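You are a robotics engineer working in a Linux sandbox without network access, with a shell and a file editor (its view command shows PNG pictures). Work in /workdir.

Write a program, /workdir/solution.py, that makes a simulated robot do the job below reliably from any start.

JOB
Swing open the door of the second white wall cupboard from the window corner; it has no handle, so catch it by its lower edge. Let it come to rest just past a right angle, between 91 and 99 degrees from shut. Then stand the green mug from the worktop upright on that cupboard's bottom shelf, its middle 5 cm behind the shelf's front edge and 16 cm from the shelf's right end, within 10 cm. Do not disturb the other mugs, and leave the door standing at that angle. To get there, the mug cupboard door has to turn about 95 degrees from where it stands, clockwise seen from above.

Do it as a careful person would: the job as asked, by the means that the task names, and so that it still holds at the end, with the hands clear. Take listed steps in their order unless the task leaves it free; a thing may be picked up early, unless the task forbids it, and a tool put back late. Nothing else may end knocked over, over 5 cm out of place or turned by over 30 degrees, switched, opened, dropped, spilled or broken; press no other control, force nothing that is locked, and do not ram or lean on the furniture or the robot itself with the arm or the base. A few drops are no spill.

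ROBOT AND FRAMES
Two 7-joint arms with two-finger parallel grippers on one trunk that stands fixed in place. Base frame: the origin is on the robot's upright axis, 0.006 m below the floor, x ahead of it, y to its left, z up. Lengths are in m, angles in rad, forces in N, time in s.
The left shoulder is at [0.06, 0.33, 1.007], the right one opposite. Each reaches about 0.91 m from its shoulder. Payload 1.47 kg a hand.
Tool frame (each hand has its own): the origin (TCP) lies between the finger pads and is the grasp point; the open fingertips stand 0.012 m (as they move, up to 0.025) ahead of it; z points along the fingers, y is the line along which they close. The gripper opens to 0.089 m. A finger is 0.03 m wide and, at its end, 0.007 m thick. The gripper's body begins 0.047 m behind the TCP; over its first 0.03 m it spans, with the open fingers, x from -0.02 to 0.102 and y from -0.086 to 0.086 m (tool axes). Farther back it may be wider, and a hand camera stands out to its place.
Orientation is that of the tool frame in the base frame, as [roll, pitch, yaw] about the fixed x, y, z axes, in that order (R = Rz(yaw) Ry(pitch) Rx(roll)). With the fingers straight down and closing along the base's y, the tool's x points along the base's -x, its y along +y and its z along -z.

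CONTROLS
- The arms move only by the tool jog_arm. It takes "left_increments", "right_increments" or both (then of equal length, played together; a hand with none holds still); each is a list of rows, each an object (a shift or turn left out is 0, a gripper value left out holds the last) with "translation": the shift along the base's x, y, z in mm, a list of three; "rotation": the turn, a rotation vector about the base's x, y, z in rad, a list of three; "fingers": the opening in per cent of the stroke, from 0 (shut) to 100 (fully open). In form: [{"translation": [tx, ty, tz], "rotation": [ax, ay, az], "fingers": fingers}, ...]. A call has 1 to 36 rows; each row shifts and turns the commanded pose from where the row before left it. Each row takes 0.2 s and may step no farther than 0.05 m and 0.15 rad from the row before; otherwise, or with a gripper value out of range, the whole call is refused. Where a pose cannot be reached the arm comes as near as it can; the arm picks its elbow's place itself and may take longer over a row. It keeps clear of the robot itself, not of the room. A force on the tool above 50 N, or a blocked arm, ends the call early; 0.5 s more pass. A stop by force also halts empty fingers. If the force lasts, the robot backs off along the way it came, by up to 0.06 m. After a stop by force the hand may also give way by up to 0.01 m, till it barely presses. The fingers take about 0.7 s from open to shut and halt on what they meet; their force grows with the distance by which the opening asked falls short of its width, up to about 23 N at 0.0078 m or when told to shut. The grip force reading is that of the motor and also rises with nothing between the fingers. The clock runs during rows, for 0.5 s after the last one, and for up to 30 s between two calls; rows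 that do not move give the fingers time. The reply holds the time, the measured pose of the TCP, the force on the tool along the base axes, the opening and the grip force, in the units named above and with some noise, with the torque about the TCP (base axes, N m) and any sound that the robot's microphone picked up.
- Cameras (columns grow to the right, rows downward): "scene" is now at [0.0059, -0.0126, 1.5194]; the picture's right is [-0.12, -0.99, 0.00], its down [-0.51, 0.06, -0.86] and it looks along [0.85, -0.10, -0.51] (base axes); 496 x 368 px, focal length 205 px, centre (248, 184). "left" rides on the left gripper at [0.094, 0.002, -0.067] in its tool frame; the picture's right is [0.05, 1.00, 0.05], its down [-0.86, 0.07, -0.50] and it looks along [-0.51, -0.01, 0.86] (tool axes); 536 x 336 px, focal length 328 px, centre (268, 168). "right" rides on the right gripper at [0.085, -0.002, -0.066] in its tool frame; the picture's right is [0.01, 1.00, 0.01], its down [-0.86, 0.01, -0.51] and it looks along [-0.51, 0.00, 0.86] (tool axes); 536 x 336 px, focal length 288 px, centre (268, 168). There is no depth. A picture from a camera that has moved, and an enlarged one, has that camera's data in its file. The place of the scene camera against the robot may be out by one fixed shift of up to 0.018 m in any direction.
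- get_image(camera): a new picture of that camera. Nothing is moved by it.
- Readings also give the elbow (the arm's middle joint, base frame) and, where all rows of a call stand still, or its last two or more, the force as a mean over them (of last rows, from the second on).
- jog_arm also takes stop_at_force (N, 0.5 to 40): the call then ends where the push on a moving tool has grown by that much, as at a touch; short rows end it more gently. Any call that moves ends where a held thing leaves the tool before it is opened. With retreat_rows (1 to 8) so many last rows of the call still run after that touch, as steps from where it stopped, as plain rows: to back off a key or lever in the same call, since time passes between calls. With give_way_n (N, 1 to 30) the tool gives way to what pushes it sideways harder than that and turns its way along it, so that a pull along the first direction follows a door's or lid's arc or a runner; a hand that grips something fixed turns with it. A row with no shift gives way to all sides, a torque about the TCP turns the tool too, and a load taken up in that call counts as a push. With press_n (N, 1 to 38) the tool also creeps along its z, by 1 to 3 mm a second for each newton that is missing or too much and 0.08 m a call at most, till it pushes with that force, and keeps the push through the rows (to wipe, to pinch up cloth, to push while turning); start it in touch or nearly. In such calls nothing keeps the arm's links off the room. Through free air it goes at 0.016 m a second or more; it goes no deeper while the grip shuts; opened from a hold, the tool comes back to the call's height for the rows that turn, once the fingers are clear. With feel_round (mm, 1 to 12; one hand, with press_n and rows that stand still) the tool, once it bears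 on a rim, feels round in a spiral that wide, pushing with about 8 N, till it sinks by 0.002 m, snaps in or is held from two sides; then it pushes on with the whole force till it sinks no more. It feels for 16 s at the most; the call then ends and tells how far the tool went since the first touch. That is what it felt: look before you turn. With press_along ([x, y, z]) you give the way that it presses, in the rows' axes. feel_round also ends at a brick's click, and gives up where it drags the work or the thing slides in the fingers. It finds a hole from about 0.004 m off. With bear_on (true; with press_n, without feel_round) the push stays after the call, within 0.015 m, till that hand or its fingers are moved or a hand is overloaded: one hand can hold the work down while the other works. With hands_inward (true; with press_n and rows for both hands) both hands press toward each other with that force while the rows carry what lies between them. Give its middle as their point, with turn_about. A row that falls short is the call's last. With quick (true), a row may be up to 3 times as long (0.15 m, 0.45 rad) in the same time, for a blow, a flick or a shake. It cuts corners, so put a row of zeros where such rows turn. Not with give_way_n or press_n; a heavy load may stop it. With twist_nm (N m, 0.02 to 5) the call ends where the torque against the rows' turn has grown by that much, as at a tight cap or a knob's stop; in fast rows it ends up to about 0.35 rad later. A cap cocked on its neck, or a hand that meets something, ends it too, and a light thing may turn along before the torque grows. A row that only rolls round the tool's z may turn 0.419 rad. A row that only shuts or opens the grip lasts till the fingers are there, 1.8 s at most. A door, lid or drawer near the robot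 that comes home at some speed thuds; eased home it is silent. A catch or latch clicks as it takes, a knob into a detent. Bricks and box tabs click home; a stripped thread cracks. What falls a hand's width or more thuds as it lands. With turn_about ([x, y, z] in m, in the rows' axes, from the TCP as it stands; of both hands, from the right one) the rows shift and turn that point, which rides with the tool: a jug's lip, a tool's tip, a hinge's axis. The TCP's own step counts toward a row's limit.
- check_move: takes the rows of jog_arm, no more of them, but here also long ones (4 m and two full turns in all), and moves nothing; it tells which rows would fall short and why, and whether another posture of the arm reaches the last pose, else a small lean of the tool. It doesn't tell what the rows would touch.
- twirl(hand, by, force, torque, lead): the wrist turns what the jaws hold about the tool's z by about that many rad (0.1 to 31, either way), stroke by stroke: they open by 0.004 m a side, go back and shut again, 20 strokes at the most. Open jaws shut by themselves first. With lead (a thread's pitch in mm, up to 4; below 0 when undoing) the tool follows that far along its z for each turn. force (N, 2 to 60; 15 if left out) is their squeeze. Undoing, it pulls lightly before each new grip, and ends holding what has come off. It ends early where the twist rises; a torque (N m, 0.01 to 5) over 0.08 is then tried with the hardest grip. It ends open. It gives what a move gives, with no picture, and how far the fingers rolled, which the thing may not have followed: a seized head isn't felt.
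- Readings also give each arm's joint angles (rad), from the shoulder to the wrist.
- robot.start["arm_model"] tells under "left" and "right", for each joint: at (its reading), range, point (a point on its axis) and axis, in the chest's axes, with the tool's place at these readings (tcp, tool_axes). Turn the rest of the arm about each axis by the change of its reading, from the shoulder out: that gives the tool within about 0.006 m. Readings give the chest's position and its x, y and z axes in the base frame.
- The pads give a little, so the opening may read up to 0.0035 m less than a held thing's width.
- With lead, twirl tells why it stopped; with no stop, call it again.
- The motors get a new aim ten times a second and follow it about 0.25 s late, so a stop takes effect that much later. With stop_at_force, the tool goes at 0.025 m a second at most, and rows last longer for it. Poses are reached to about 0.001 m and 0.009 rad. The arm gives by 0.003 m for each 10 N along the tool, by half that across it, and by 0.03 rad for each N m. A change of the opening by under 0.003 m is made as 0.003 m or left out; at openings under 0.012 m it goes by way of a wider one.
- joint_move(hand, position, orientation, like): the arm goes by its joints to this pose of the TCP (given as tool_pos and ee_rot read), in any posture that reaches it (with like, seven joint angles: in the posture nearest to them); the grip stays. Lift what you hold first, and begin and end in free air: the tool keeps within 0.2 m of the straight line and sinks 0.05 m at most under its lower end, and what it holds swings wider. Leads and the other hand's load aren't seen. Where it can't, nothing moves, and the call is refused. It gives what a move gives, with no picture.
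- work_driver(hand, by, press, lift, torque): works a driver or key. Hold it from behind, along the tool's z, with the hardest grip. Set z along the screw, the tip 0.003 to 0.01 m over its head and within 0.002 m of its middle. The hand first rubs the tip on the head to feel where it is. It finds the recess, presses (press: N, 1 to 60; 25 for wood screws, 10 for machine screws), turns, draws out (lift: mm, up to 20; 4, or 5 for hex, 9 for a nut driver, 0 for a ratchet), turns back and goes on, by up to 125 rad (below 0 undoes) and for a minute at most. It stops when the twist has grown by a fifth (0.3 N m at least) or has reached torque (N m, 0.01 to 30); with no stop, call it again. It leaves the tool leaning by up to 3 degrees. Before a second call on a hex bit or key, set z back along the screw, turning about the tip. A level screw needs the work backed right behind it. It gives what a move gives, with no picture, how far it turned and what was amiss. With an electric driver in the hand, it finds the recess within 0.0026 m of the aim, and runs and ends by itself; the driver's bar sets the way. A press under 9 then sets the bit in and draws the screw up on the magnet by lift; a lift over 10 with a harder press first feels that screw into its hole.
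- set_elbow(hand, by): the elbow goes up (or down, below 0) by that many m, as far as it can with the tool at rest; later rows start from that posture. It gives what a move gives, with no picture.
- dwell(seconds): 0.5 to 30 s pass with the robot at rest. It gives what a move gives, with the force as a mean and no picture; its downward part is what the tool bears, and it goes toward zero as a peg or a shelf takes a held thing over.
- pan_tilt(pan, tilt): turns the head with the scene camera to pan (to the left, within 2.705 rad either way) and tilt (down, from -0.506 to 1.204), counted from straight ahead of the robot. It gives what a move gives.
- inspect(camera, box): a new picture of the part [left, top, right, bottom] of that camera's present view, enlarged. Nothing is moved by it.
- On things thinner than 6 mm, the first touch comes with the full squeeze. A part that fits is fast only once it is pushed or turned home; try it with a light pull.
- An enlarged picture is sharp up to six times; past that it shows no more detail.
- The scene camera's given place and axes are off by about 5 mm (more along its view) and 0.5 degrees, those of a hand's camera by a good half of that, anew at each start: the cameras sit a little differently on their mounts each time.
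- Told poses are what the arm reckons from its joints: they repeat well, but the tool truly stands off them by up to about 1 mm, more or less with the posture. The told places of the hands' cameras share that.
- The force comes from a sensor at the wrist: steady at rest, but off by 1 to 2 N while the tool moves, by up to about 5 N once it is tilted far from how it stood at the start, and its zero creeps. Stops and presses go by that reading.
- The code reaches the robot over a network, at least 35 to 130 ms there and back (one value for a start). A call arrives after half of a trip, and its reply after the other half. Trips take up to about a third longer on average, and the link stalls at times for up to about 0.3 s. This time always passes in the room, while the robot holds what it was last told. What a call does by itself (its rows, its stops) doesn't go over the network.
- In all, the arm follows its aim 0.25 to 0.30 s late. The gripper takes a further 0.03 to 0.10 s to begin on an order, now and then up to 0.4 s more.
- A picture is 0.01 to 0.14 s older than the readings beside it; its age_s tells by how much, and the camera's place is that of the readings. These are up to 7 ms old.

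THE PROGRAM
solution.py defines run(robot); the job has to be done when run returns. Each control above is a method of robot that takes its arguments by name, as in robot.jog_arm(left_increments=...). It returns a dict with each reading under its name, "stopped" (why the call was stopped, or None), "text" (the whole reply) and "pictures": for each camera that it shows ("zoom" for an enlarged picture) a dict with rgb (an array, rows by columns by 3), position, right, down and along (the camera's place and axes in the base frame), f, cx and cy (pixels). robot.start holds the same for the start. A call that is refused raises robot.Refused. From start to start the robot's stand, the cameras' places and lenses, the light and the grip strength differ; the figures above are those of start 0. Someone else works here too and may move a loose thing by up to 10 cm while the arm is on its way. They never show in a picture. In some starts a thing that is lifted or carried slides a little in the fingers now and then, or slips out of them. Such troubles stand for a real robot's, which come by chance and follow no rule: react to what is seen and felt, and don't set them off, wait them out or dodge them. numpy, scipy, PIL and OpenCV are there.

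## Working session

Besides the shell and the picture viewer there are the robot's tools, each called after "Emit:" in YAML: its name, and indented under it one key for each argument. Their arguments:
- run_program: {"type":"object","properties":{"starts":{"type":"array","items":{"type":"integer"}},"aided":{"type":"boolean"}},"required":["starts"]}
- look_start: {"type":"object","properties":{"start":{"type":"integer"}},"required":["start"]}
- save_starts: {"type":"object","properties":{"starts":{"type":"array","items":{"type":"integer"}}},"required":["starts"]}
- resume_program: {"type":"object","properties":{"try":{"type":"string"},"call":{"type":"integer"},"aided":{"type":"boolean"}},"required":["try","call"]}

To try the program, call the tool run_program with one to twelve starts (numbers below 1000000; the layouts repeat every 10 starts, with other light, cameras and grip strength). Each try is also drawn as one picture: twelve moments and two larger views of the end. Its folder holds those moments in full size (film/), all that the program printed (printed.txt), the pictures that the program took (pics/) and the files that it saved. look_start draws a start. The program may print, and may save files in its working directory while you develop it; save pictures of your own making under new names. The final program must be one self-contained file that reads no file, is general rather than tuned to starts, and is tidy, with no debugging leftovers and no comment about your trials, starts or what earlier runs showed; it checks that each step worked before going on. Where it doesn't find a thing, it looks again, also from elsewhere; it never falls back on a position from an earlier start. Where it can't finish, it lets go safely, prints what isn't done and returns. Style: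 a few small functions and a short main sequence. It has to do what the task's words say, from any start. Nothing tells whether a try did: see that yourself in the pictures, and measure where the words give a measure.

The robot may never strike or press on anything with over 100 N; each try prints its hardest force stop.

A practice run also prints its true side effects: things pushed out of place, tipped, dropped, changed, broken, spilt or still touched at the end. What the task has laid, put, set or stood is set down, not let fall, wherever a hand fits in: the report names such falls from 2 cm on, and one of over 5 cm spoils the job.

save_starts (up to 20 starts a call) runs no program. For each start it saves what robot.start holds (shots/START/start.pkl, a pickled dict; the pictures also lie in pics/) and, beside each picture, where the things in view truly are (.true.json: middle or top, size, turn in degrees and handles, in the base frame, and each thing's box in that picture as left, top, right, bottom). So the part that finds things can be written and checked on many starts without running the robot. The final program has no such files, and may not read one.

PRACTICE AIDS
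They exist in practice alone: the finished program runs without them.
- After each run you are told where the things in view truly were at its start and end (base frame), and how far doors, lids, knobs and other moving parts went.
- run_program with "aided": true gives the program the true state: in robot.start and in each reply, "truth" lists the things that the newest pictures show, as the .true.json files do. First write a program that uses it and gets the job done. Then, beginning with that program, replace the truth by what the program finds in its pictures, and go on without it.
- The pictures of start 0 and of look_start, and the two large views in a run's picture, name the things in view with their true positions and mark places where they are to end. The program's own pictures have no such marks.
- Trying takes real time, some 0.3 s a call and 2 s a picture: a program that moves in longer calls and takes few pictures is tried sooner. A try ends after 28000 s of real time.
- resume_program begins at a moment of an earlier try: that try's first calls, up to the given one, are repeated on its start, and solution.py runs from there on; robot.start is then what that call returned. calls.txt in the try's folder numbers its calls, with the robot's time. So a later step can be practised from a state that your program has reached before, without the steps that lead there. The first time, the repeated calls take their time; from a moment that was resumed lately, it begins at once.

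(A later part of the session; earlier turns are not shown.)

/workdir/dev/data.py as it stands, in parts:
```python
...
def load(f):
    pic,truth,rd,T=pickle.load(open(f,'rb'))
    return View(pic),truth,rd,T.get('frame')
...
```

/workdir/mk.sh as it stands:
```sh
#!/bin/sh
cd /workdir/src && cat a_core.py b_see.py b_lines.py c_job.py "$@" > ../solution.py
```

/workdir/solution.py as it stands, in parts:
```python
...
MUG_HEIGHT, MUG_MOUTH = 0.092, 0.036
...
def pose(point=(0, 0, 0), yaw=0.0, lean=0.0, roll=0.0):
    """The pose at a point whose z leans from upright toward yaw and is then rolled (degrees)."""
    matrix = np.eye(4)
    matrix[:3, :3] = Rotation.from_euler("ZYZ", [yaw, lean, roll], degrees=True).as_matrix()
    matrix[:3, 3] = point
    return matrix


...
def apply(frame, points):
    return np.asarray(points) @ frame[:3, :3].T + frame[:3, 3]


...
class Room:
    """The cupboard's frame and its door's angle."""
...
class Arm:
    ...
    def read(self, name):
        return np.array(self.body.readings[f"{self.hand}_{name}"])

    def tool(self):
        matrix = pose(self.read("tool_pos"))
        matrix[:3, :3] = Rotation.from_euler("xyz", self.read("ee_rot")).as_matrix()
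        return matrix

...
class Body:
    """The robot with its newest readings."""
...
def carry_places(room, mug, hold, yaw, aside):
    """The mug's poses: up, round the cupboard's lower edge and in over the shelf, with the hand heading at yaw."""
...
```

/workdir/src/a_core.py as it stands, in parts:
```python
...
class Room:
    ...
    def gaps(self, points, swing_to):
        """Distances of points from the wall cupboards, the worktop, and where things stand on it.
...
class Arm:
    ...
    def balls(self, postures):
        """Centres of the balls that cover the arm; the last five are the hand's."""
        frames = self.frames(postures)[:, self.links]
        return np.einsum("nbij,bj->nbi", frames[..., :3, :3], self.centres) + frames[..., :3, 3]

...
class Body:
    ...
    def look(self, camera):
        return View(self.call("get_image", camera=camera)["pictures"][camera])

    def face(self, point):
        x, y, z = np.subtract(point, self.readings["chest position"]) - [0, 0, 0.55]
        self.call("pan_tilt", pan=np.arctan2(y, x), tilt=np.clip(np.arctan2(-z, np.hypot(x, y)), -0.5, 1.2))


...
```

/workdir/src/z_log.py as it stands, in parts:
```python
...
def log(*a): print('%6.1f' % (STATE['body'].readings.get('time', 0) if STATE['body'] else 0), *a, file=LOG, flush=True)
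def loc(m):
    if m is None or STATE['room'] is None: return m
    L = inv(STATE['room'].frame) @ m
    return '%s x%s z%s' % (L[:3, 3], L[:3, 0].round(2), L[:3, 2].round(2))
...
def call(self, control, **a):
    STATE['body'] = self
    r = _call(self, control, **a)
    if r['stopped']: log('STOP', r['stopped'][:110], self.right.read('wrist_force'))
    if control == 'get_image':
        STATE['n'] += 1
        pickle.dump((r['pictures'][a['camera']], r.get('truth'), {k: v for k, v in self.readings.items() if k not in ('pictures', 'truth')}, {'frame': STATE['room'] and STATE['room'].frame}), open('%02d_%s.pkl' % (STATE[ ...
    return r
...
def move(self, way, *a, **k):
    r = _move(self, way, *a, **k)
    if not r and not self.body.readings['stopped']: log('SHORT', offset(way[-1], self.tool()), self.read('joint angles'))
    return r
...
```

View /workdir/runs/018_start10/film.png

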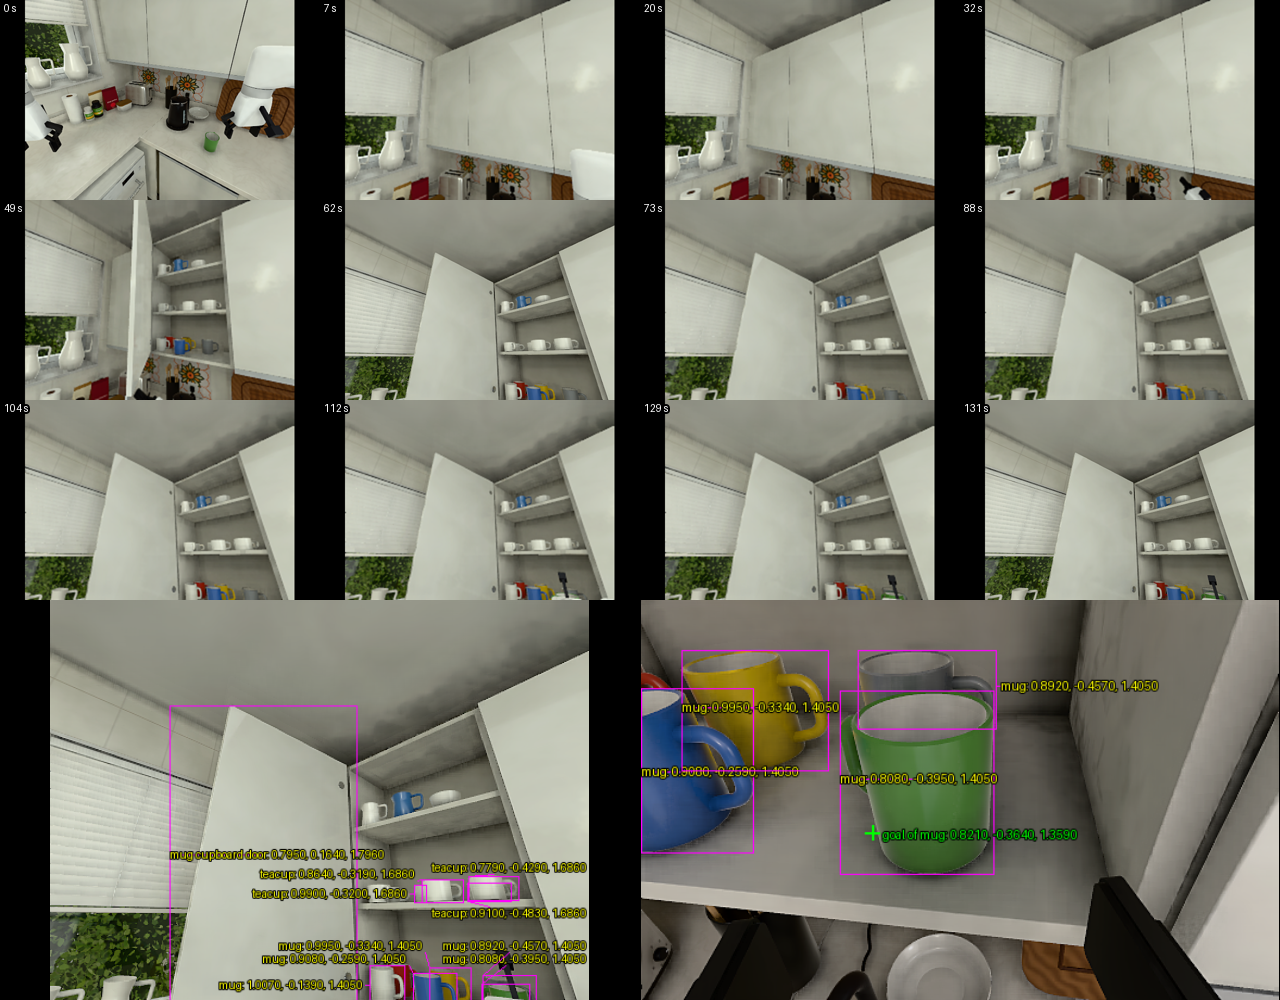

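View /workdir/runs/018_start69/film.png

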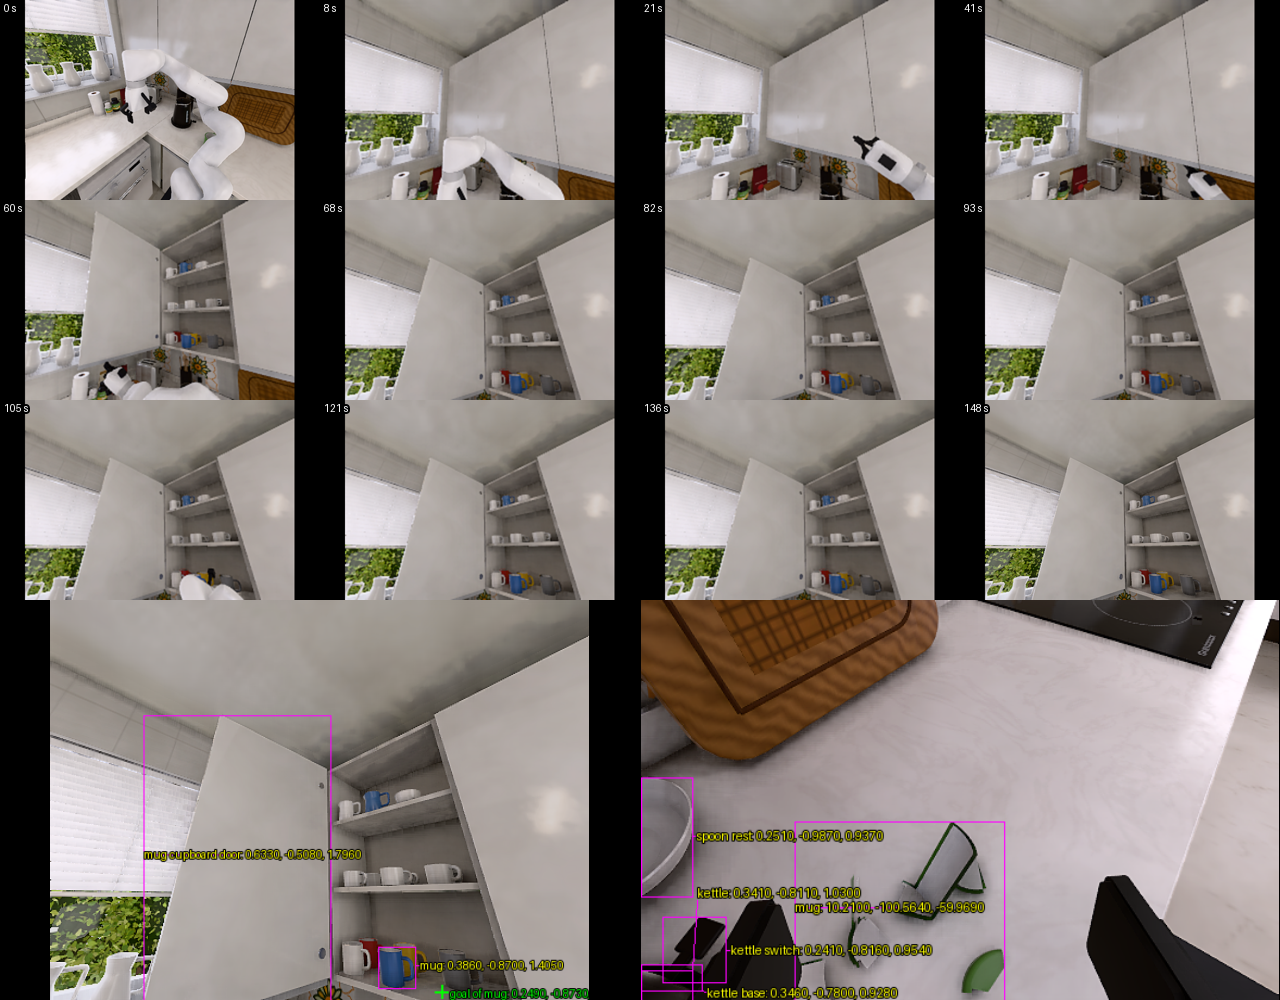

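```bash
cd /workdir; for s in 80 68 13; do echo == $s; grep -v "  rest" runs/018_start$s/log.txt | cut -c1-220; cat runs/018_start$s/printed.txt; done; grep -l "held thing left" runs/*/log.txt
```

```text
== 80
   1.5 see_cupboard (array([ 0.987, -0.01 ,  1.329]), -40.4)
   1.5 find_cupboard 
   1.5 plan ('right', 12.8, 14)
   1.5 plan ('left', 973.2, 1)
   7.5 plan ('right', 13.1, 18)
  39.9 STOP stopped in row 36 (right hand): the force on the tool changed by as much as was asked; the commanded pose now  [-0.5  0.4  0.7]
  39.9 touch True [0.    0.    0.013]
  39.9 see_corner ((array([ 0.987, -0.01 ,  1.34 ]), -40.4), (array([ 0.994, -0.025,  1.34 ]), -39.9))
  58.8 swung [-0.424 -0.038 -0.126] x[-0.13  0.48 -0.87] z[-0.22  0.84  0.5 ] [-0.74  -0.155 -0.11 ] x[-0.77 -0.64 -0.  ] z[-0.  0. -1.]
  60.0 see_door 93.25
  61.6 plan ('right', 1.1, 9)
  70.3 see_mug ('pic 4', '[-0.117 -0.554 -0.43 ] x[ 1.    0.01 -0.  ] z[ 0.   -0.01  1.  ]')
  70.3 plan ('right', 13.2, 22)
  83.4 see_mug ('pic 5', '[-0.118 -0.55  -0.427] x[ 1.   -0.02 -0.01] z[ 0.01 -0.01  1.  ]')
  87.5 see_mug ('pic 6', '[-0.118 -0.55  -0.426] x[ 1.   -0.02 -0.  ] z[ 0.   -0.01  1.  ]')
  91.2 see_mug ('pic 7', '[-0.117 -0.551 -0.426] x[ 1.   -0.01  0.01] z[-0.01  0.    1.  ]')
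  91.2 close_in True
  93.4 take_mug ('hold', array([ 0.76, -0.64, -0.09]), 'width', 0.0788, 'in', '[ 0.076 -0.379  0.113] x[0.08 0.04 1.  ] z[ 0.88  0.47 -0.09]')
  95.5 STOP stopped in row 8 (right hand): the held thing left the tool; the commanded pose is now the measured one [-0.1  1.3 -0.5]
  96.9 carry [-0.12  -0.554 -0.179] x[ 0.07 -0.06  1.  ] z[ 0.77 -0.63 -0.09]
  96.9 see_mug ('pic 8', None)
  98.4 plan ('right', 0.6, 5)
 107.3 see_mug ('pic 9', '[-0.067 -0.565 -0.391] x[ 0.22  0.82 -0.54] z[ 0.97 -0.25  0.  ]')
 107.3 plan ('right', 57.9, 22)
 119.1 STOP stopped in row 10 (right hand): the arm was blocked (hand on something outside); the commanded pose is now the [-0.6  0.4 -0.3]
 119.1 plan ('right', 57.7, 22)
 136.4 STOP stopped in row 14 (right hand): the arm was blocked (hand on something outside); the commanded pose is now the [-0.6  0.7 -0.1]
 136.4 plan ('right', 57.6, 22)
 153.9 STOP stopped in row 15 (right hand): the arm was blocked (hand on something outside); the commanded pose is now the [-0.2  0.9  0. ]
 153.9 plan ('right', 62.2, 22)
 171.0 STOP stopped in row 15 (right hand): the arm was blocked (hand on something outside); the commanded pose is now the [-0.5  1.  -0.1]
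Not done: the mug; the green mug is out of reach.
== 68
   1.4 see_cupboard (array([ 0.794, -0.708,  1.333]), -85.64)
   1.4 find_cupboard 
   1.4 plan ('right', 9.3, 10)
   1.4 plan ('left', 1610.1, 29)
   7.5 plan ('right', 9.3, 10)
  39.6 STOP stopped in row 34 (right hand): the force on the tool changed by as much as was asked; the commanded pose now  [ 0.5 -0.6 -0.5]
  39.6 touch True [-0.     0.001  0.009]
  39.6 see_corner ((array([ 0.794, -0.708,  1.34 ]), -85.64), (array([ 0.798, -0.721,  1.34 ]), -85.84))
  58.2 swung [-0.363 -0.032 -0.126] x[-0.16  0.47 -0.87] z[-0.28  0.82  0.5 ] [-1.083 -0.393 -0.111] x[-0.07 -1.    0.  ] z[-0.  0. -1.]
  59.4 see_door 95.25
  61.3 plan ('right', 1.1, 5)
  72.5 see_mug ('pic 4', '[-0.119 -0.558 -0.422] x[ 1.   -0.   -0.02] z[ 0.02 -0.02  1.  ]')
  72.5 plan ('right', 2.2, 12)
  83.0 see_mug ('pic 5', '[-0.122 -0.557 -0.421] x[ 1.    0.   -0.01] z[ 0.01 -0.    1.  ]')
  87.0 see_mug ('pic 6', '[-0.121 -0.556 -0.421] x[1.   0.   0.01] z[-0.01  0.    1.  ]')
  90.8 see_mug ('pic 7', '[-0.123 -0.553 -0.421] x[ 1.  0. -0.] z[ 0.   -0.03  1.  ]')
  90.8 close_in True
  93.0 take_mug ('hold', array([ 0.53, -0.76, -0.37]), 'width', 0.0781, 'in', '[ 0.076 -0.378  0.114] x[0.37 0.   0.93] z[ 0.93  0.   -0.37]')
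  95.0 STOP stopped in row 6 (right hand): the held thing left the tool; the commanded pose is now the measured one [-0.6  0.3  0. ]
  96.4 carry [-0.12  -0.558 -0.193] x[ 0.23 -0.33  0.92] z[ 0.52 -0.75 -0.4 ]
  96.4 see_mug ('pic 8', None)
  98.0 plan ('right', 0.7, 4)
 106.9 see_mug ('pic 9', '[-0.1   -0.6   -0.382] x[ 0.62  0.59 -0.52] z[ 0.67 -0.74 -0.05]')
 106.9 plan ('right', 16.4, 18)
 120.5 see_mug ('pic 10', '[-0.102 -0.599 -0.386] x[ 0.67  0.53 -0.51] z[ 0.64 -0.77  0.04]')
 125.0 see_mug ('pic 11', '[-0.106 -0.601 -0.4  ] x[ 0.63  0.44 -0.64] z[ 0.68 -0.71  0.17]')
 127.5 close_in False
 127.5 plan ('right', 12.3, 18)
 140.2 see_mug ('pic 12', '[-0.102 -0.598 -0.384] x[ 0.67  0.55 -0.5 ] z[ 0.64 -0.77  0.02]')
 144.8 see_mug ('pic 13', '[-0.106 -0.6   -0.401] x[ 0.52  0.29 -0.81] z[ 0.68 -0.72  0.18]')
 147.2 close_in False
 147.2 plan ('right', 13.9, 36)
 157.7 see_mug ('pic 14', '[-0.102 -0.598 -0.384] x[ 0.67  0.54 -0.51] z[ 0.64 -0.77  0.02]')
 159.1 close_in False
 159.1 plan ('right', 12.8, 20)
 171.6 see_mug ('pic 15', '[-0.102 -0.598 -0.385] x[ 0.68  0.53 -0.51] z[ 0.64 -0.77  0.04]')
 176.1 see_mug ('pic 16', '[-0.105 -0.601 -0.398] x[ 0.71  0.57 -0.41] z[ 0.67 -0.72  0.16]')
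 178.5 close_in False
 178.5 plan ('right', 13.8, 2)
 192.3 see_mug ('pic 17', '[-0.102 -0.598 -0.385] x[ 0.67  0.55 -0.5 ] z[ 0.64 -0.77  0.02]')
 197.6 see_mug ('pic 18', None)
 200.2 close_in False
 200.2 plan ('right', 2.7, 7)
 210.8 see_mug ('pic 19', '[-0.097 -0.599 -0.389] x[ 0.65  0.58 -0.49] z[ 0.66 -0.75 -0.02]')
 210.8 plan ('right', 22.2, 2)
 222.7 see_mug ('pic 20', '[-0.102 -0.598 -0.385] x[ 0.68  0.55 -0.48] z[ 0.64 -0.77  0.04]')
 227.0 see_mug ('pic 21', '[-0.104 -0.598 -0.389] x[ 0.69  0.55 -0.47] z[ 0.65 -0.75  0.08]')
 230.9 see_mug ('pic 22', '[-0.103 -0.597 -0.382] x[ 0.68  0.54 -0.5 ] z[ 0.64 -0.77  0.04]')
 230.9 close_in True
 233.2 take_mug ('hold', array([ 0.57, -0.82, -0.09]), 'width', 0.0781, 'in', '[ 0.076 -0.379  0.113] x[0.08 0.02 1.  ] z[ 0.96  0.26 -0.09]')
 241.1 see_mug ('pic 23', '[-0.129 -0.403  0.048] x[ 0.37  0.93 -0.01] z[ 0.06 -0.01  1.  ]')
 254.3 STOP stopped in row 15 (right hand): the force on the tool changed by as much as was asked; the commanded pose now  [-0.5 -0.3 -0.3]
 254.3 touch True [-0.    -0.001  0.006]
 257.6 carry [-0.056 -0.416  0.092] x[0.02 0.03 1.  ] z[ 0.96  0.28 -0.03]
 257.6 see_mug ('pic 24', '[ 0.079 -0.379  0.022] x[ 0.45  0.89 -0.  ] z[-0.  0.  1.]')
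 259.2 see_door 95.25
Done: the mug stands on the shelf and the door at 95 degrees.
== 13
   1.5 see_cupboard (array([ 1.009, -0.118,  1.334]), -46.06)
   1.5 find_cupboard 
   1.5 plan ('right', 10.1, 6)
   1.5 plan ('left', 1164.5, 6)
   7.3 plan ('right', 10.3, 2)
  39.6 STOP stopped in row 32 (right hand): the force on the tool changed by as much as was asked; the commanded pose now  [-0.1  0.2 -2.7]
  39.6 touch True [ 0.    -0.     0.005]
  39.6 see_corner ((array([ 1.009, -0.118,  1.338]), -46.06), (array([ 0.997, -0.127,  1.338]), -45.06))
  60.6 swung [-0.478 -0.021 -0.126] x[-0.13  0.48 -0.87] z[-0.21  0.84  0.5 ] [-0.796 -0.151 -0.108] x[-0.71 -0.71 -0.  ] z[ 0.  0. -1.]
  61.8 see_door 94.25
  63.5 plan ('right', 1.1, 7)
  75.2 see_mug ('pic 4', '[-0.124 -0.549 -0.426] x[ 1.   -0.02 -0.01] z[ 0.01 -0.02  1.  ]')
  75.2 plan ('right', 6.7, 28)
  89.4 see_mug ('pic 5', '[-0.124 -0.546 -0.423] x[ 1.   -0.04 -0.01] z[ 0.01 -0.01  1.  ]')
  93.5 STOP stopped in row 7 (right hand): the force on the tool changed by as much as was asked; the commanded pose now l [0.1 0.5 0.1]
  93.5 see_mug ('pic 6', '[-0.099 -0.498 -0.422] x[ 1.   -0.01  0.01] z[-0.01 -0.02  1.  ]')
  95.6 close_in False
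  95.6 plan ('right', 4.7, 46)
 107.6 see_mug ('pic 7', '[-0.102 -0.499 -0.422] x[ 1.   -0.04 -0.  ] z[ 0.   -0.01  1.  ]')
 111.5 see_mug ('pic 8', '[-0.101 -0.498 -0.423] x[ 1.   -0.09  0.  ] z[-0.01 -0.02  1.  ]')
 115.2 see_mug ('pic 9', '[-0.102 -0.499 -0.422] x[ 1.   -0.03 -0.01] z[ 0.01 -0.    1.  ]')
 115.2 close_in True
 117.3 take_mug ('hold', array([ 0.92, -0.33, -0.22]), 'width', 0.0778, 'in', '[ 0.076 -0.379  0.113] x[0.2  0.11 0.97] z[ 0.86  0.46 -0.22]')
 119.2 STOP stopped in row 6 (right hand): the held thing left the tool; the commanded pose is now the measured one [-0.2  1.1 -0.1]
 121.4 carry [-0.107 -0.497 -0.21 ] x[ 0.2  -0.1   0.97] z[ 0.91 -0.34 -0.22]
 121.4 see_mug ('pic 10', None)
 122.9 plan ('right', 1.0, 4)
 132.1 see_mug ('pic 11', '[-0.103 -0.496 -0.423] x[ 0.99  0.11 -0.02] z[ 0.02 -0.    1.  ]')
 132.1 plan ('right', 4.1, 46)
 143.1 see_mug ('pic 12', '[-0.101 -0.494 -0.423] x[ 1.    0.09 -0.01] z[ 0.01 -0.01  1.  ]')
 147.0 see_mug ('pic 13', '[-0.1   -0.494 -0.422] x[1.   0.04 0.  ] z[-0.   -0.02  1.  ]')
 150.9 see_mug ('pic 14', '[-0.102 -0.495 -0.422] x[ 1.    0.1  -0.02] z[ 0.02 -0.    1.  ]')
 150.9 close_in True
 152.9 take_mug ('hold', array([ 0.92, -0.33, -0.22]), 'width', 0.0778, 'in', '[ 0.076 -0.379  0.113] x[0.2  0.11 0.97] z[ 0.86  0.46 -0.22]')
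 158.8 see_mug ('pic 15', '[-0.122 -0.426  0.049] x[ 0.62  0.78 -0.03] z[0.02 0.03 1.  ]')
 172.5 STOP stopped in row 16 (right hand): the force on the tool changed by as much as was asked; the commanded pose now  [-0.7  0.2 -2.2]
 172.5 touch True [-0.001 -0.     0.004]
 175.7 carry [-0.049 -0.439  0.115] x[0.2  0.07 0.98] z[ 0.89  0.41 -0.21]
 175.7 see_mug ('pic 16', '[ 0.079 -0.378  0.02 ] x[ 0.74  0.67 -0.  ] z[ 0.01 -0.    1.  ]')
 177.3 see_door 94.25
Done: the mug stands on the shelf and the door at 94 degrees.
runs/014_start10/log.txt
runs/014_start13/log.txt
runs/014_start25/log.txt
runs/017_start13/log.txt
runs/017_start25/log.txt
runs/018_start13/log.txt
runs/018_start68/log.txt
runs/018_start69/log.txt
runs/018_start80/log.txt
```

```bash
cd /workdir; cat runs/018_start69/calls.txt | cut -c1-200 | sed -n 28,45p; ls runs/018_start69/film runs/018_start69/pics; for f in $(grep -l "held thing left" runs/*/log.txt); do echo == $f; grep -B3 -A3 "held thing left" $f | cut -c1-200; done
```

```text
28 83.8 s jog_arm
29 85.5 s jog_arm
30 87.2 s jog_arm
31 88.9 s jog_arm
32 89.1 s get_image
33 92.9 s jog_arm
34 93.0 s get_image
35 96.8 s jog_arm
36 96.9 s get_image
37 99.3 s jog_arm
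38 105.5 s jog_arm
39 107.0 s jog_arm
40 107.1 s get_image
41 108.6 s jog_arm
42 111.0 s jog_arm
43 112.7 s jog_arm
44 114.3 s jog_arm
45 116.0 s jog_arm
runs/018_start69/film:
00_0s.png
01_8s.png
02_21s.png
03_41s.png
04_60s.png
05_68s.png
06_82s.png
07_93s.png
08_105s.png
09_121s.png
10_136s.png
11_148s.png

runs/018_start69/pics:
000_left.json
000_left.png
000_right.json
000_right.png
000_scene.json
000_scene.png
002_scene.json
002_scene.png
012_right.json
012_right.png
026_scene.json
026_scene.png
035_right.json
035_right.png
043_right.json
043_right.png
046_right.json
046_right.png
048_right.json
048_right.png
054_right.json
054_right.png
062_right.json
062_right.png
070_right.json
070_right.png
077_right.json
077_right.png
084_right.json
084_right.png
== runs/014_start10/log.txt
shut ([0.565, -0.387, 0.962], -40.0, 0, [0.916, 1.009]) [-0.018 -0.013  0.021]
0 True None 0.0792 [ 1.2 -2.6 -4.4] [ 0.483  0.271 -0.044  2.028 -1.314  1.703  2.332]
carry0 ([0.565, -0.388, 1.013], -40.0, 1, [0.966, 1.06]) [-0.017 -0.012  0.021]
1 False stopped in row 4 (right hand): the held thing left the tool; the commanded pose is now the measured one 0.0 [ 0.9 -3.1 -1.3] [ 0.492  0.159 -0.042  1.986 -1.344  1.747  2.175]
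2 True None 0.0 [ 1.2 -2.8 -1.6] [ 0.496  0.079 -0.037  1.887 -1.375  1.792  1.998]
carry2 ([0.576, -0.451, 0.946], 9.0, 89, [0.883, 1.01]) [-0.227 -0.012  0.105]
3 True None 0.0 [ 1.1 -2.7 -1.2] [ 0.504 -0.01  -0.017  1.866 -1.452  1.667  1.862]
== runs/014_start13/log.txt
round ([0.534, -0.444, 0.96], -46.0, 0, [0.914, 1.006]) [-0.014 -0.007  0.026]
width 0.0785 26.5
shut ([0.534, -0.444, 0.96], -46.0, 0, [0.914, 1.006]) [-0.014 -0.007  0.027]
0 False stopped in row 3 (right hand): the held thing left the tool; the commanded pose is now the measured one 0.0029 [-0.2  0.8 -0.7] [-0.899 -0.272  1.101  2.421 -1.365  1.091  2.25 ]
carry0 ([0.531, -0.432, 0.96], -42.0, 0, [0.914, 1.006]) [-0.067 -0.008  0.025]
1 True None 0.0 [-0.1  0.7  0. ] [-0.782 -0.433  0.906  2.361 -1.218  1.     2.   ]
2 True None 0.0 [-0.5  0.4  0.2] [-0.717 -0.497  0.789  2.251 -1.119  1.009  1.778]
== runs/014_start25/log.txt
round ([0.141, -0.643, 0.947], -85.0, 0, [0.901, 0.993]) [-0.013 -0.016  0.021]
width 0.0775 24.7
shut ([0.139, -0.642, 0.947], -86.0, 0, [0.901, 0.993]) [-0.013 -0.014  0.023]
0 False stopped in row 3 (right hand): the held thing left the tool; the commanded pose is now the measured one 0.0 [-0.2 -0.2  0. ] [-0.583 -0.489  0.075  2.679 -1.03   1.595  2.262]
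carry0 ([0.138, -0.639, 0.947], -87.0, 0, [0.901, 0.993]) [-0.06  -0.011  0.04 ]
1 True None 0.0 [-0.3 -0.5 -0.2] [-0.583 -0.592  0.091  2.557 -1.026  1.712  2.072]
2 True None 0.0 [-0.4 -0.2 -0.2] [-0.593 -0.625  0.105  2.391 -1.049  1.81   1.897]
== runs/017_start13/log.txt
 228.4 see_mug ('pic 25', '[-0.129 -0.547 -0.421] x[ 1.    0.07 -0.01] z[ 0.01 -0.    1.  ]')
 228.4 close_in True
 230.6 take_mug ('hold', array([ 0.92, -0.33, -0.22]), 'width', 0.0781, 'in', '[ 0.076 -0.379  0.113] x[0.2  0.11 0.97] z[ 0.86  0.46 -0.22]')
 232.1 STOP stopped in row 5 (right hand): the held thing left the tool; the commanded pose is now the measured one [-0.1  0.4 -0.1]
 233.5 carry [-0.128 -0.547 -0.219] x[ 0.25 -0.08  0.97] z[ 0.93 -0.26 -0.26]
 233.5 see_mug ('pic 26', None)
 235.0 plan ('right', 0.5, 5)
== runs/017_start25/log.txt
  85.1 see_mug ('pic 7', '[-0.12  -0.548 -0.42 ] x[ 1.   -0.02  0.  ] z[-0.   -0.03  1.  ]')
  85.1 close_in True
  87.3 take_mug ('hold', array([ 0.53, -0.76, -0.37]), 'width', 0.0785, 'in', '[ 0.076 -0.418  0.114] x[0.37 0.   0.93] z[ 0.93  0.   -0.37]')
  89.0 STOP stopped in row 5 (right hand): the held thing left the tool; the commanded pose is now the measured one [-0.3  0.1  0. ]
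  90.4 carry [-0.121 -0.554 -0.216] x[ 0.22 -0.33  0.92] z[ 0.51 -0.77 -0.4 ]
  90.4 see_mug ('pic 8', None)
  91.9 plan ('right', 1.1, 3)
== runs/018_start13/log.txt
 115.2 see_mug ('pic 9', '[-0.102 -0.499 -0.422] x[ 1.   -0.03 -0.01] z[ 0.01 -0.    1.  ]')
 115.2 close_in True
 117.3 take_mug ('hold', array([ 0.92, -0.33, -0.22]), 'width', 0.0778, 'in', '[ 0.076 -0.379  0.113] x[0.2  0.11 0.97] z[ 0.86  0.46 -0.22]')
 119.2 STOP stopped in row 6 (right hand): the held thing left the tool; the commanded pose is now the measured one [-0.2  1.1 -0.1]
 121.4 carry [-0.107 -0.497 -0.21 ] x[ 0.2  -0.1   0.97] z[ 0.91 -0.34 -0.22]
 121.4 see_mug ('pic 10', None)
 122.9 plan ('right', 1.0, 4)
== runs/018_start68/log.txt
  90.8 see_mug ('pic 7', '[-0.123 -0.553 -0.421] x[ 1.  0. -0.] z[ 0.   -0.03  1.  ]')
  90.8 close_in True
  93.0 take_mug ('hold', array([ 0.53, -0.76, -0.37]), 'width', 0.0781, 'in', '[ 0.076 -0.378  0.114] x[0.37 0.   0.93] z[ 0.93  0.   -0.37]')
  95.0 STOP stopped in row 6 (right hand): the held thing left the tool; the commanded pose is now the measured one [-0.6  0.3  0. ]
  96.4 carry [-0.12  -0.558 -0.193] x[ 0.23 -0.33  0.92] z[ 0.52 -0.75 -0.4 ]
  96.4 see_mug ('pic 8', None)
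  98.0 plan ('right', 0.7, 4)
== runs/018_start69/log.txt
  96.8 see_mug ('pic 7', '[-0.121 -0.552 -0.422] x[ 1.   -0.02 -0.02] z[ 0.01 -0.04  1.  ]')
  96.8 close_in True
  99.3 take_mug ('hold', array([ 0.53, -0.76, -0.37]), 'width', 0.078, 'in', '[ 0.076 -0.378  0.114] x[0.36 0.1  0.93] z[ 0.9   0.24 -0.37]')
 105.5 STOP stopped in row 28 (right hand): the held thing left the tool; the commanded pose is now the measured one [1.3 2.7 0.7]
 107.0 carry [-0.123 -0.429  0.125] x[0.38 0.02 0.92] z[ 0.92  0.04 -0.38]
 107.0 see_mug ('pic 8', None)
 108.6 plan ('right', 0.3, 3)
== runs/018_start80/log.txt
  91.2 see_mug ('pic 7', '[-0.117 -0.551 -0.426] x[ 1.   -0.01  0.01] z[-0.01  0.    1.  ]')
  91.2 close_in True
  93.4 take_mug ('hold', array([ 0.76, -0.64, -0.09]), 'width', 0.0788, 'in', '[ 0.076 -0.379  0.113] x[0.08 0.04 1.  ] z[ 0.88  0.47 -0.09]')
  95.5 STOP stopped in row 8 (right hand): the held thing left the tool; the commanded pose is now the measured one [-0.1  1.3 -0.5]
  96.9 carry [-0.12  -0.554 -0.179] x[ 0.07 -0.06  1.  ] z[ 0.77 -0.63 -0.09]
  96.9 see_mug ('pic 8', None)
  98.4 plan ('right', 0.6, 5)
```

```bash
cd /workdir; grep -rl "towel" shots/*/*.json shots/*/pics/*.json start0 2>/dev/null | head; python3 - <<'E'
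import glob,json,pickle
seen={}
for f in glob.glob('shots/**/*.true.json',recursive=True):
    try: d=json.load(open(f))
    except: continue
    items=d if isinstance(d,list) else d.get('things',d)
    for t in items:
        if isinstance(t,dict):
            seen.setdefault(t.get('name'),[]).append((f,t))
for k,v in seen.items(): print(k,len(v))
for k in seen:
    if k and ('towel' in k or 'plate wall' in k):
        for f,t in seen[k][:4]: print(f,t)
E
```

```text
mug cupboard door 120
mug 120
kettle lid 12
```

View /workdir/runs/018_start80/film.png

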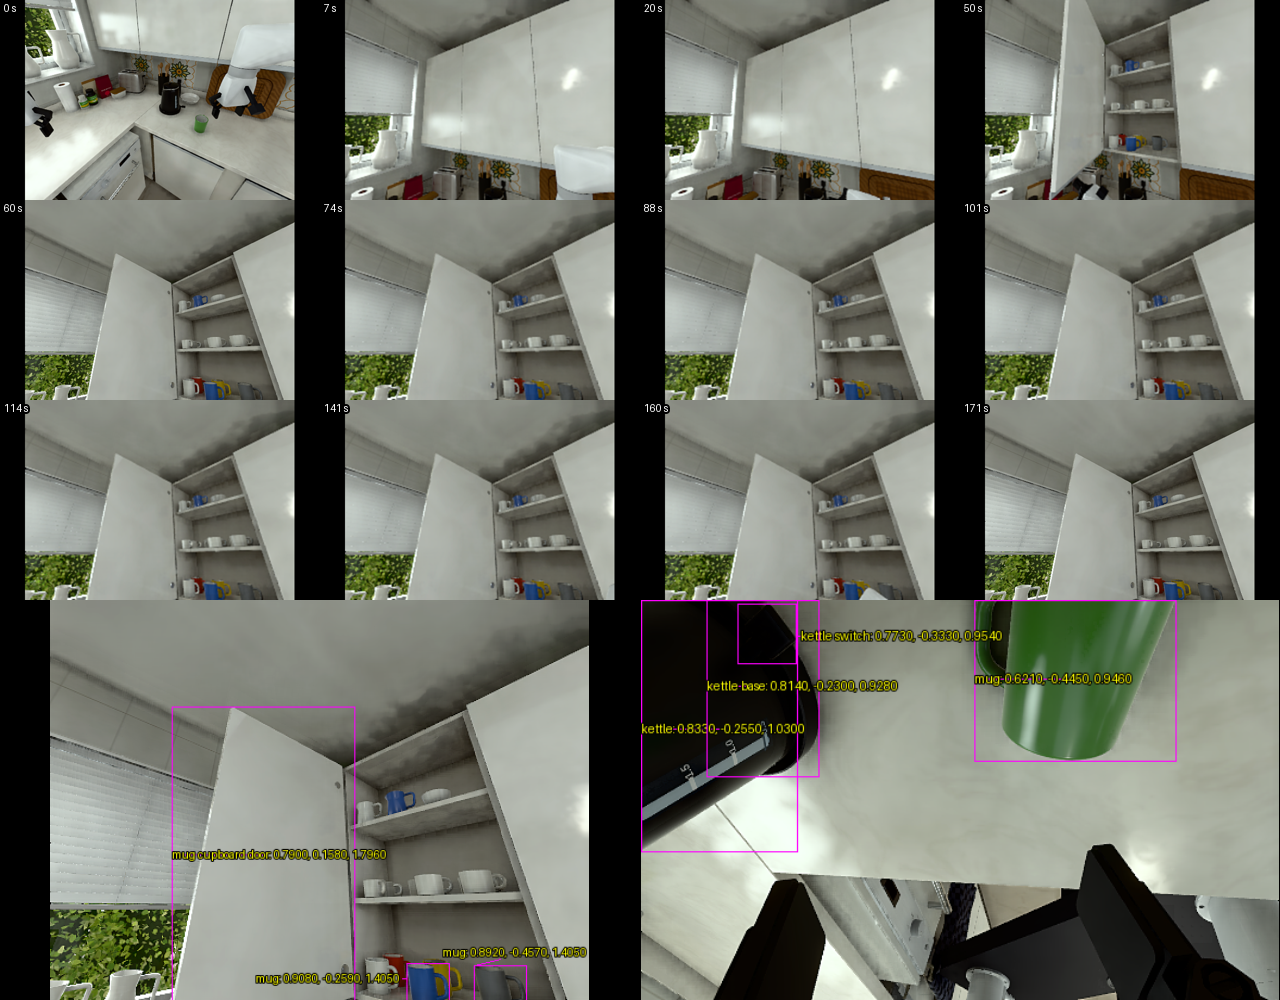

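```bash
cd /workdir; cp solution.py old/solution_018.py; cat dev/pk.py; cat dev/data.py; cat > src/z_t69.py <<'E'

def run(robot):
    d = pickle.load(open('/workdir/runs/018_start69/07_right.pkl','rb'))
    st = dict(d[2]); st.update(robot.start)
    class R: 
        start = st; Refused = robot.Refused
        def __getattr__(s, k): return getattr(robot, k)
    body = Body(R()); STATE['body'] = body
    room = Room(d[3]['frame']); room.door = 95; STATE['room'] = room
    arm = body.right; arm.shut = True
    mug = room.frame @ pose((-0.12, -0.556, -0.425))
    hold = pose((0, 0, MUG_HEIGHT - 0.027), -55, 112, 180) @ pose((0, 0, -0.002))
    places = carry_places(room, mug, hold, 15, 0)
    def show():
        r = body.call('get_image', camera='right')
        for t in r['truth']:
            if t['name'] == 'mug' and 'green' in str(t).lower() or t['name']=='mug': log(t if False else {k: v for k, v in t.items() if k != 'box'}, '\n    in tool', apply(inv(arm.tool()), t.get('middle', t.get('pos', [0,0,0]))))
        log('w', arm.read('width'), arm.read('finger_force'), arm.read('wrist_force'), arm.read('ft_torque'))
    show()
    for p in places[:-3]:
        arm.move([p @ hold], 0.02); show()
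E
./mk.sh z_log.py z_t69.py; python3 - <<'E'
import json,glob
f=sorted(glob.glob('/workdir/shots/*/**/*.true.json',recursive=True))[0]
print(json.load(open(f)))
E
```

```text
import sys,pickle,glob,numpy as np
from PIL import Image,ImageDraw
def sheet(files,out,cols=3,scale=1.0):
    ims=[]
    for f in files:
        im=Image.fromarray(np.asarray(pickle.load(open(f,'rb'))[0]['rgb']).astype('uint8'))
        im=im.resize((int(im.width*scale),int(im.height*scale)),Image.LANCZOS)
        ImageDraw.Draw(im).text((3,3),f[-32:],fill=(255,0,0)); ims.append(im)
    grid(ims,out,cols)
def grid(ims,out,cols):
    w=max(i.width for i in ims);h=max(i.height for i in ims)
    W=Image.new('RGB',(w*cols,h*((len(ims)+cols-1)//cols)))
    for k,i in enumerate(ims): W.paste(i,((k%cols)*w,(k//cols)*h))
    W.save(out)
if __name__=='__main__': sheet(sys.argv[4:],sys.argv[1],int(sys.argv[2]),float(sys.argv[3]))
import sys,glob,pickle,time,re,warnings
warnings.simplefilter('ignore')
exec(open('/workdir/src/a_core.py').read()); exec(open('/workdir/src/b_see.py').read()); exec(open('/workdir/src/b_lines.py').read())
from PIL import Image,ImageDraw
from pk import grid
np.set_printoptions(precision=3,suppress=True,linewidth=170)
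def load(f):
    pic,truth,rd,T=pickle.load(open(f,'rb'))
    return View(pic),truth,rd,T.get('frame')
def files(name,runs='*'):
    return sorted(glob.glob(f'/workdir/runs/{runs}/[0-9][0-9]_{name}.pkl'))
def green_truth(truth):
    m=next((x for x in truth if x['name']=='mug'),None)
    if m is None: return None
    a=np.radians(m['yaw'])
    return pose([m['centre'][0]-0.0195*np.cos(a),m['centre'][1]-0.0195*np.sin(a),m['centre'][2]-0.046],m['yaw'])
def img(v): return Image.fromarray(v.rgb.astype('uint8'))
{'time_s': 0.0, 'things': [{'name': 'mug cupboard door', 'centre': [0.828, -0.242, 1.796], 'handles': [[0.721, -0.358, 1.337]], 'moves': 'turns', 'axis': [0.0, 0.0, -1.0], 'pivot': [0.999, -0.024, 1.341], 'now': 0.0, 'shut_open': [0.0, 100.0]}, {'name': 'mug', 'centre': [0.565, -0.387, 0.962], 'size': [0.117, 0.078, 0.092], 'yaw': -40.0, 'tilt': 0, 'foot_top_z': [0.916, 1.008], 'handles': [[0.604, -0.42, 0.969]]}]}
```

```bash
cd /workdir; sed -i "s/if t\['name'\] == 'mug' and .*/if t['name'] == 'mug' and norm(np.subtract(t['centre'], arm.tool()[:3,3])) < 0.1: log(t['centre'], t.get('yaw'), t.get('tilt'), t.get('foot_top_z'), apply(inv(arm.tool()), t['centre']), arm.tool()[:3,3])/" src/z_t69.py; ./mk.sh z_log.py z_t69.py; tail -22 solution.py
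```

```text
    _swing(body, room); log('swung', loc(body.right.tool()), loc(body.left.tool()))

def run(robot):
    d = pickle.load(open('/workdir/runs/018_start69/07_right.pkl','rb'))
    st = dict(d[2]); st.update(robot.start)
    class R: 
        start = st; Refused = robot.Refused
        def __getattr__(s, k): return getattr(robot, k)
    body = Body(R()); STATE['body'] = body
    room = Room(d[3]['frame']); room.door = 95; STATE['room'] = room
    arm = body.right; arm.shut = True
    mug = room.frame @ pose((-0.12, -0.556, -0.425))
    hold = pose((0, 0, MUG_HEIGHT - 0.027), -55, 112, 180) @ pose((0, 0, -0.002))
    places = carry_places(room, mug, hold, 15, 0)
    def show():
        r = body.call('get_image', camera='right')
        for t in r['truth']:
            if t['name'] == 'mug' and norm(np.subtract(t['centre'], arm.tool()[:3,3])) < 0.1: log(t['centre'], t.get('yaw'), t.get('tilt'), t.get('foot_top_z'), apply(inv(arm.tool()), t['centre']), arm.tool()[:3,3])
        log('w', arm.read('width'), arm.read('finger_force'), arm.read('wrist_force'), arm.read('ft_torque'))
    show()
    for p in places[:-3]:
        arm.move([p @ hold], 0.02); show()
```

Emit:
resume_program:
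  try: "018_start69"
  call: 37
  aided: true

```text
start 69: the program ran to its end; ended at 112 s after 17 calls; force stops 0; side effects: mug broken; mug was dropped, not set down; mug was let fall 6127 cm into its place; picture: runs/019_start69/film.png
truly, at the start (base frame, m): mug cupboard door middle [0.347, -0.799, 1.796], turned to 0.0 degrees (shut 0.0, open 100.0); mug middle [0.065, -0.694, 0.962], turned -89.0 degrees
truly, at the end (base frame, m): mug cupboard door middle [0.633, -0.508, 1.796], turned to 94.8 degrees (shut 0.0, open 100.0); mug middle [0.386, -0.87, 1.405], turned -178.0 degrees; teacup middle [0.185, -0.897, 1.686], turned 159.0 degrees; mug middle [0.226, -0.988, 1.405], turned -180.0 degrees; teacup middle [0.346, -0.884, 1.686], turned -133.0 degrees; kettle lid middle [0.346, -0.783, 1.131], turned to -0.0 degrees (shut 0.0, open 82.0); mug middle [0.386, -0.986, 1.405], turned -177.0 degrees; mug middle [0.542, -0.867, 1.405], turned -179.0 degrees; teacup middle [0.518, -0.864, 1.686], turned 170.0 degrees; teacup middle [0.203, -1.035, 1.686], turned 140.0 degrees; teacup middle [0.374, -1.016, 1.686], turned -178.0 degrees
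truly, parts that move: mug cupboard door turns from 0 (shut) to 100 (open) degrees: 0 at the start, 0 to 94.8 on the way, 94.8 at the end; kettle lid turns from 0 (shut) to 82 (open) degrees: -0 at the start, -0 to -0 on the way, -0 at the end; kettle switch turns from 0 (shut) to 14 (open) degrees: 0 at the start, 0 to 0 on the way, 0 at the end; dishwasher start button slides from 0 (shut) to 2 (open) mm: -0 at the start, -0 to -0 on the way, -0 at the end
```

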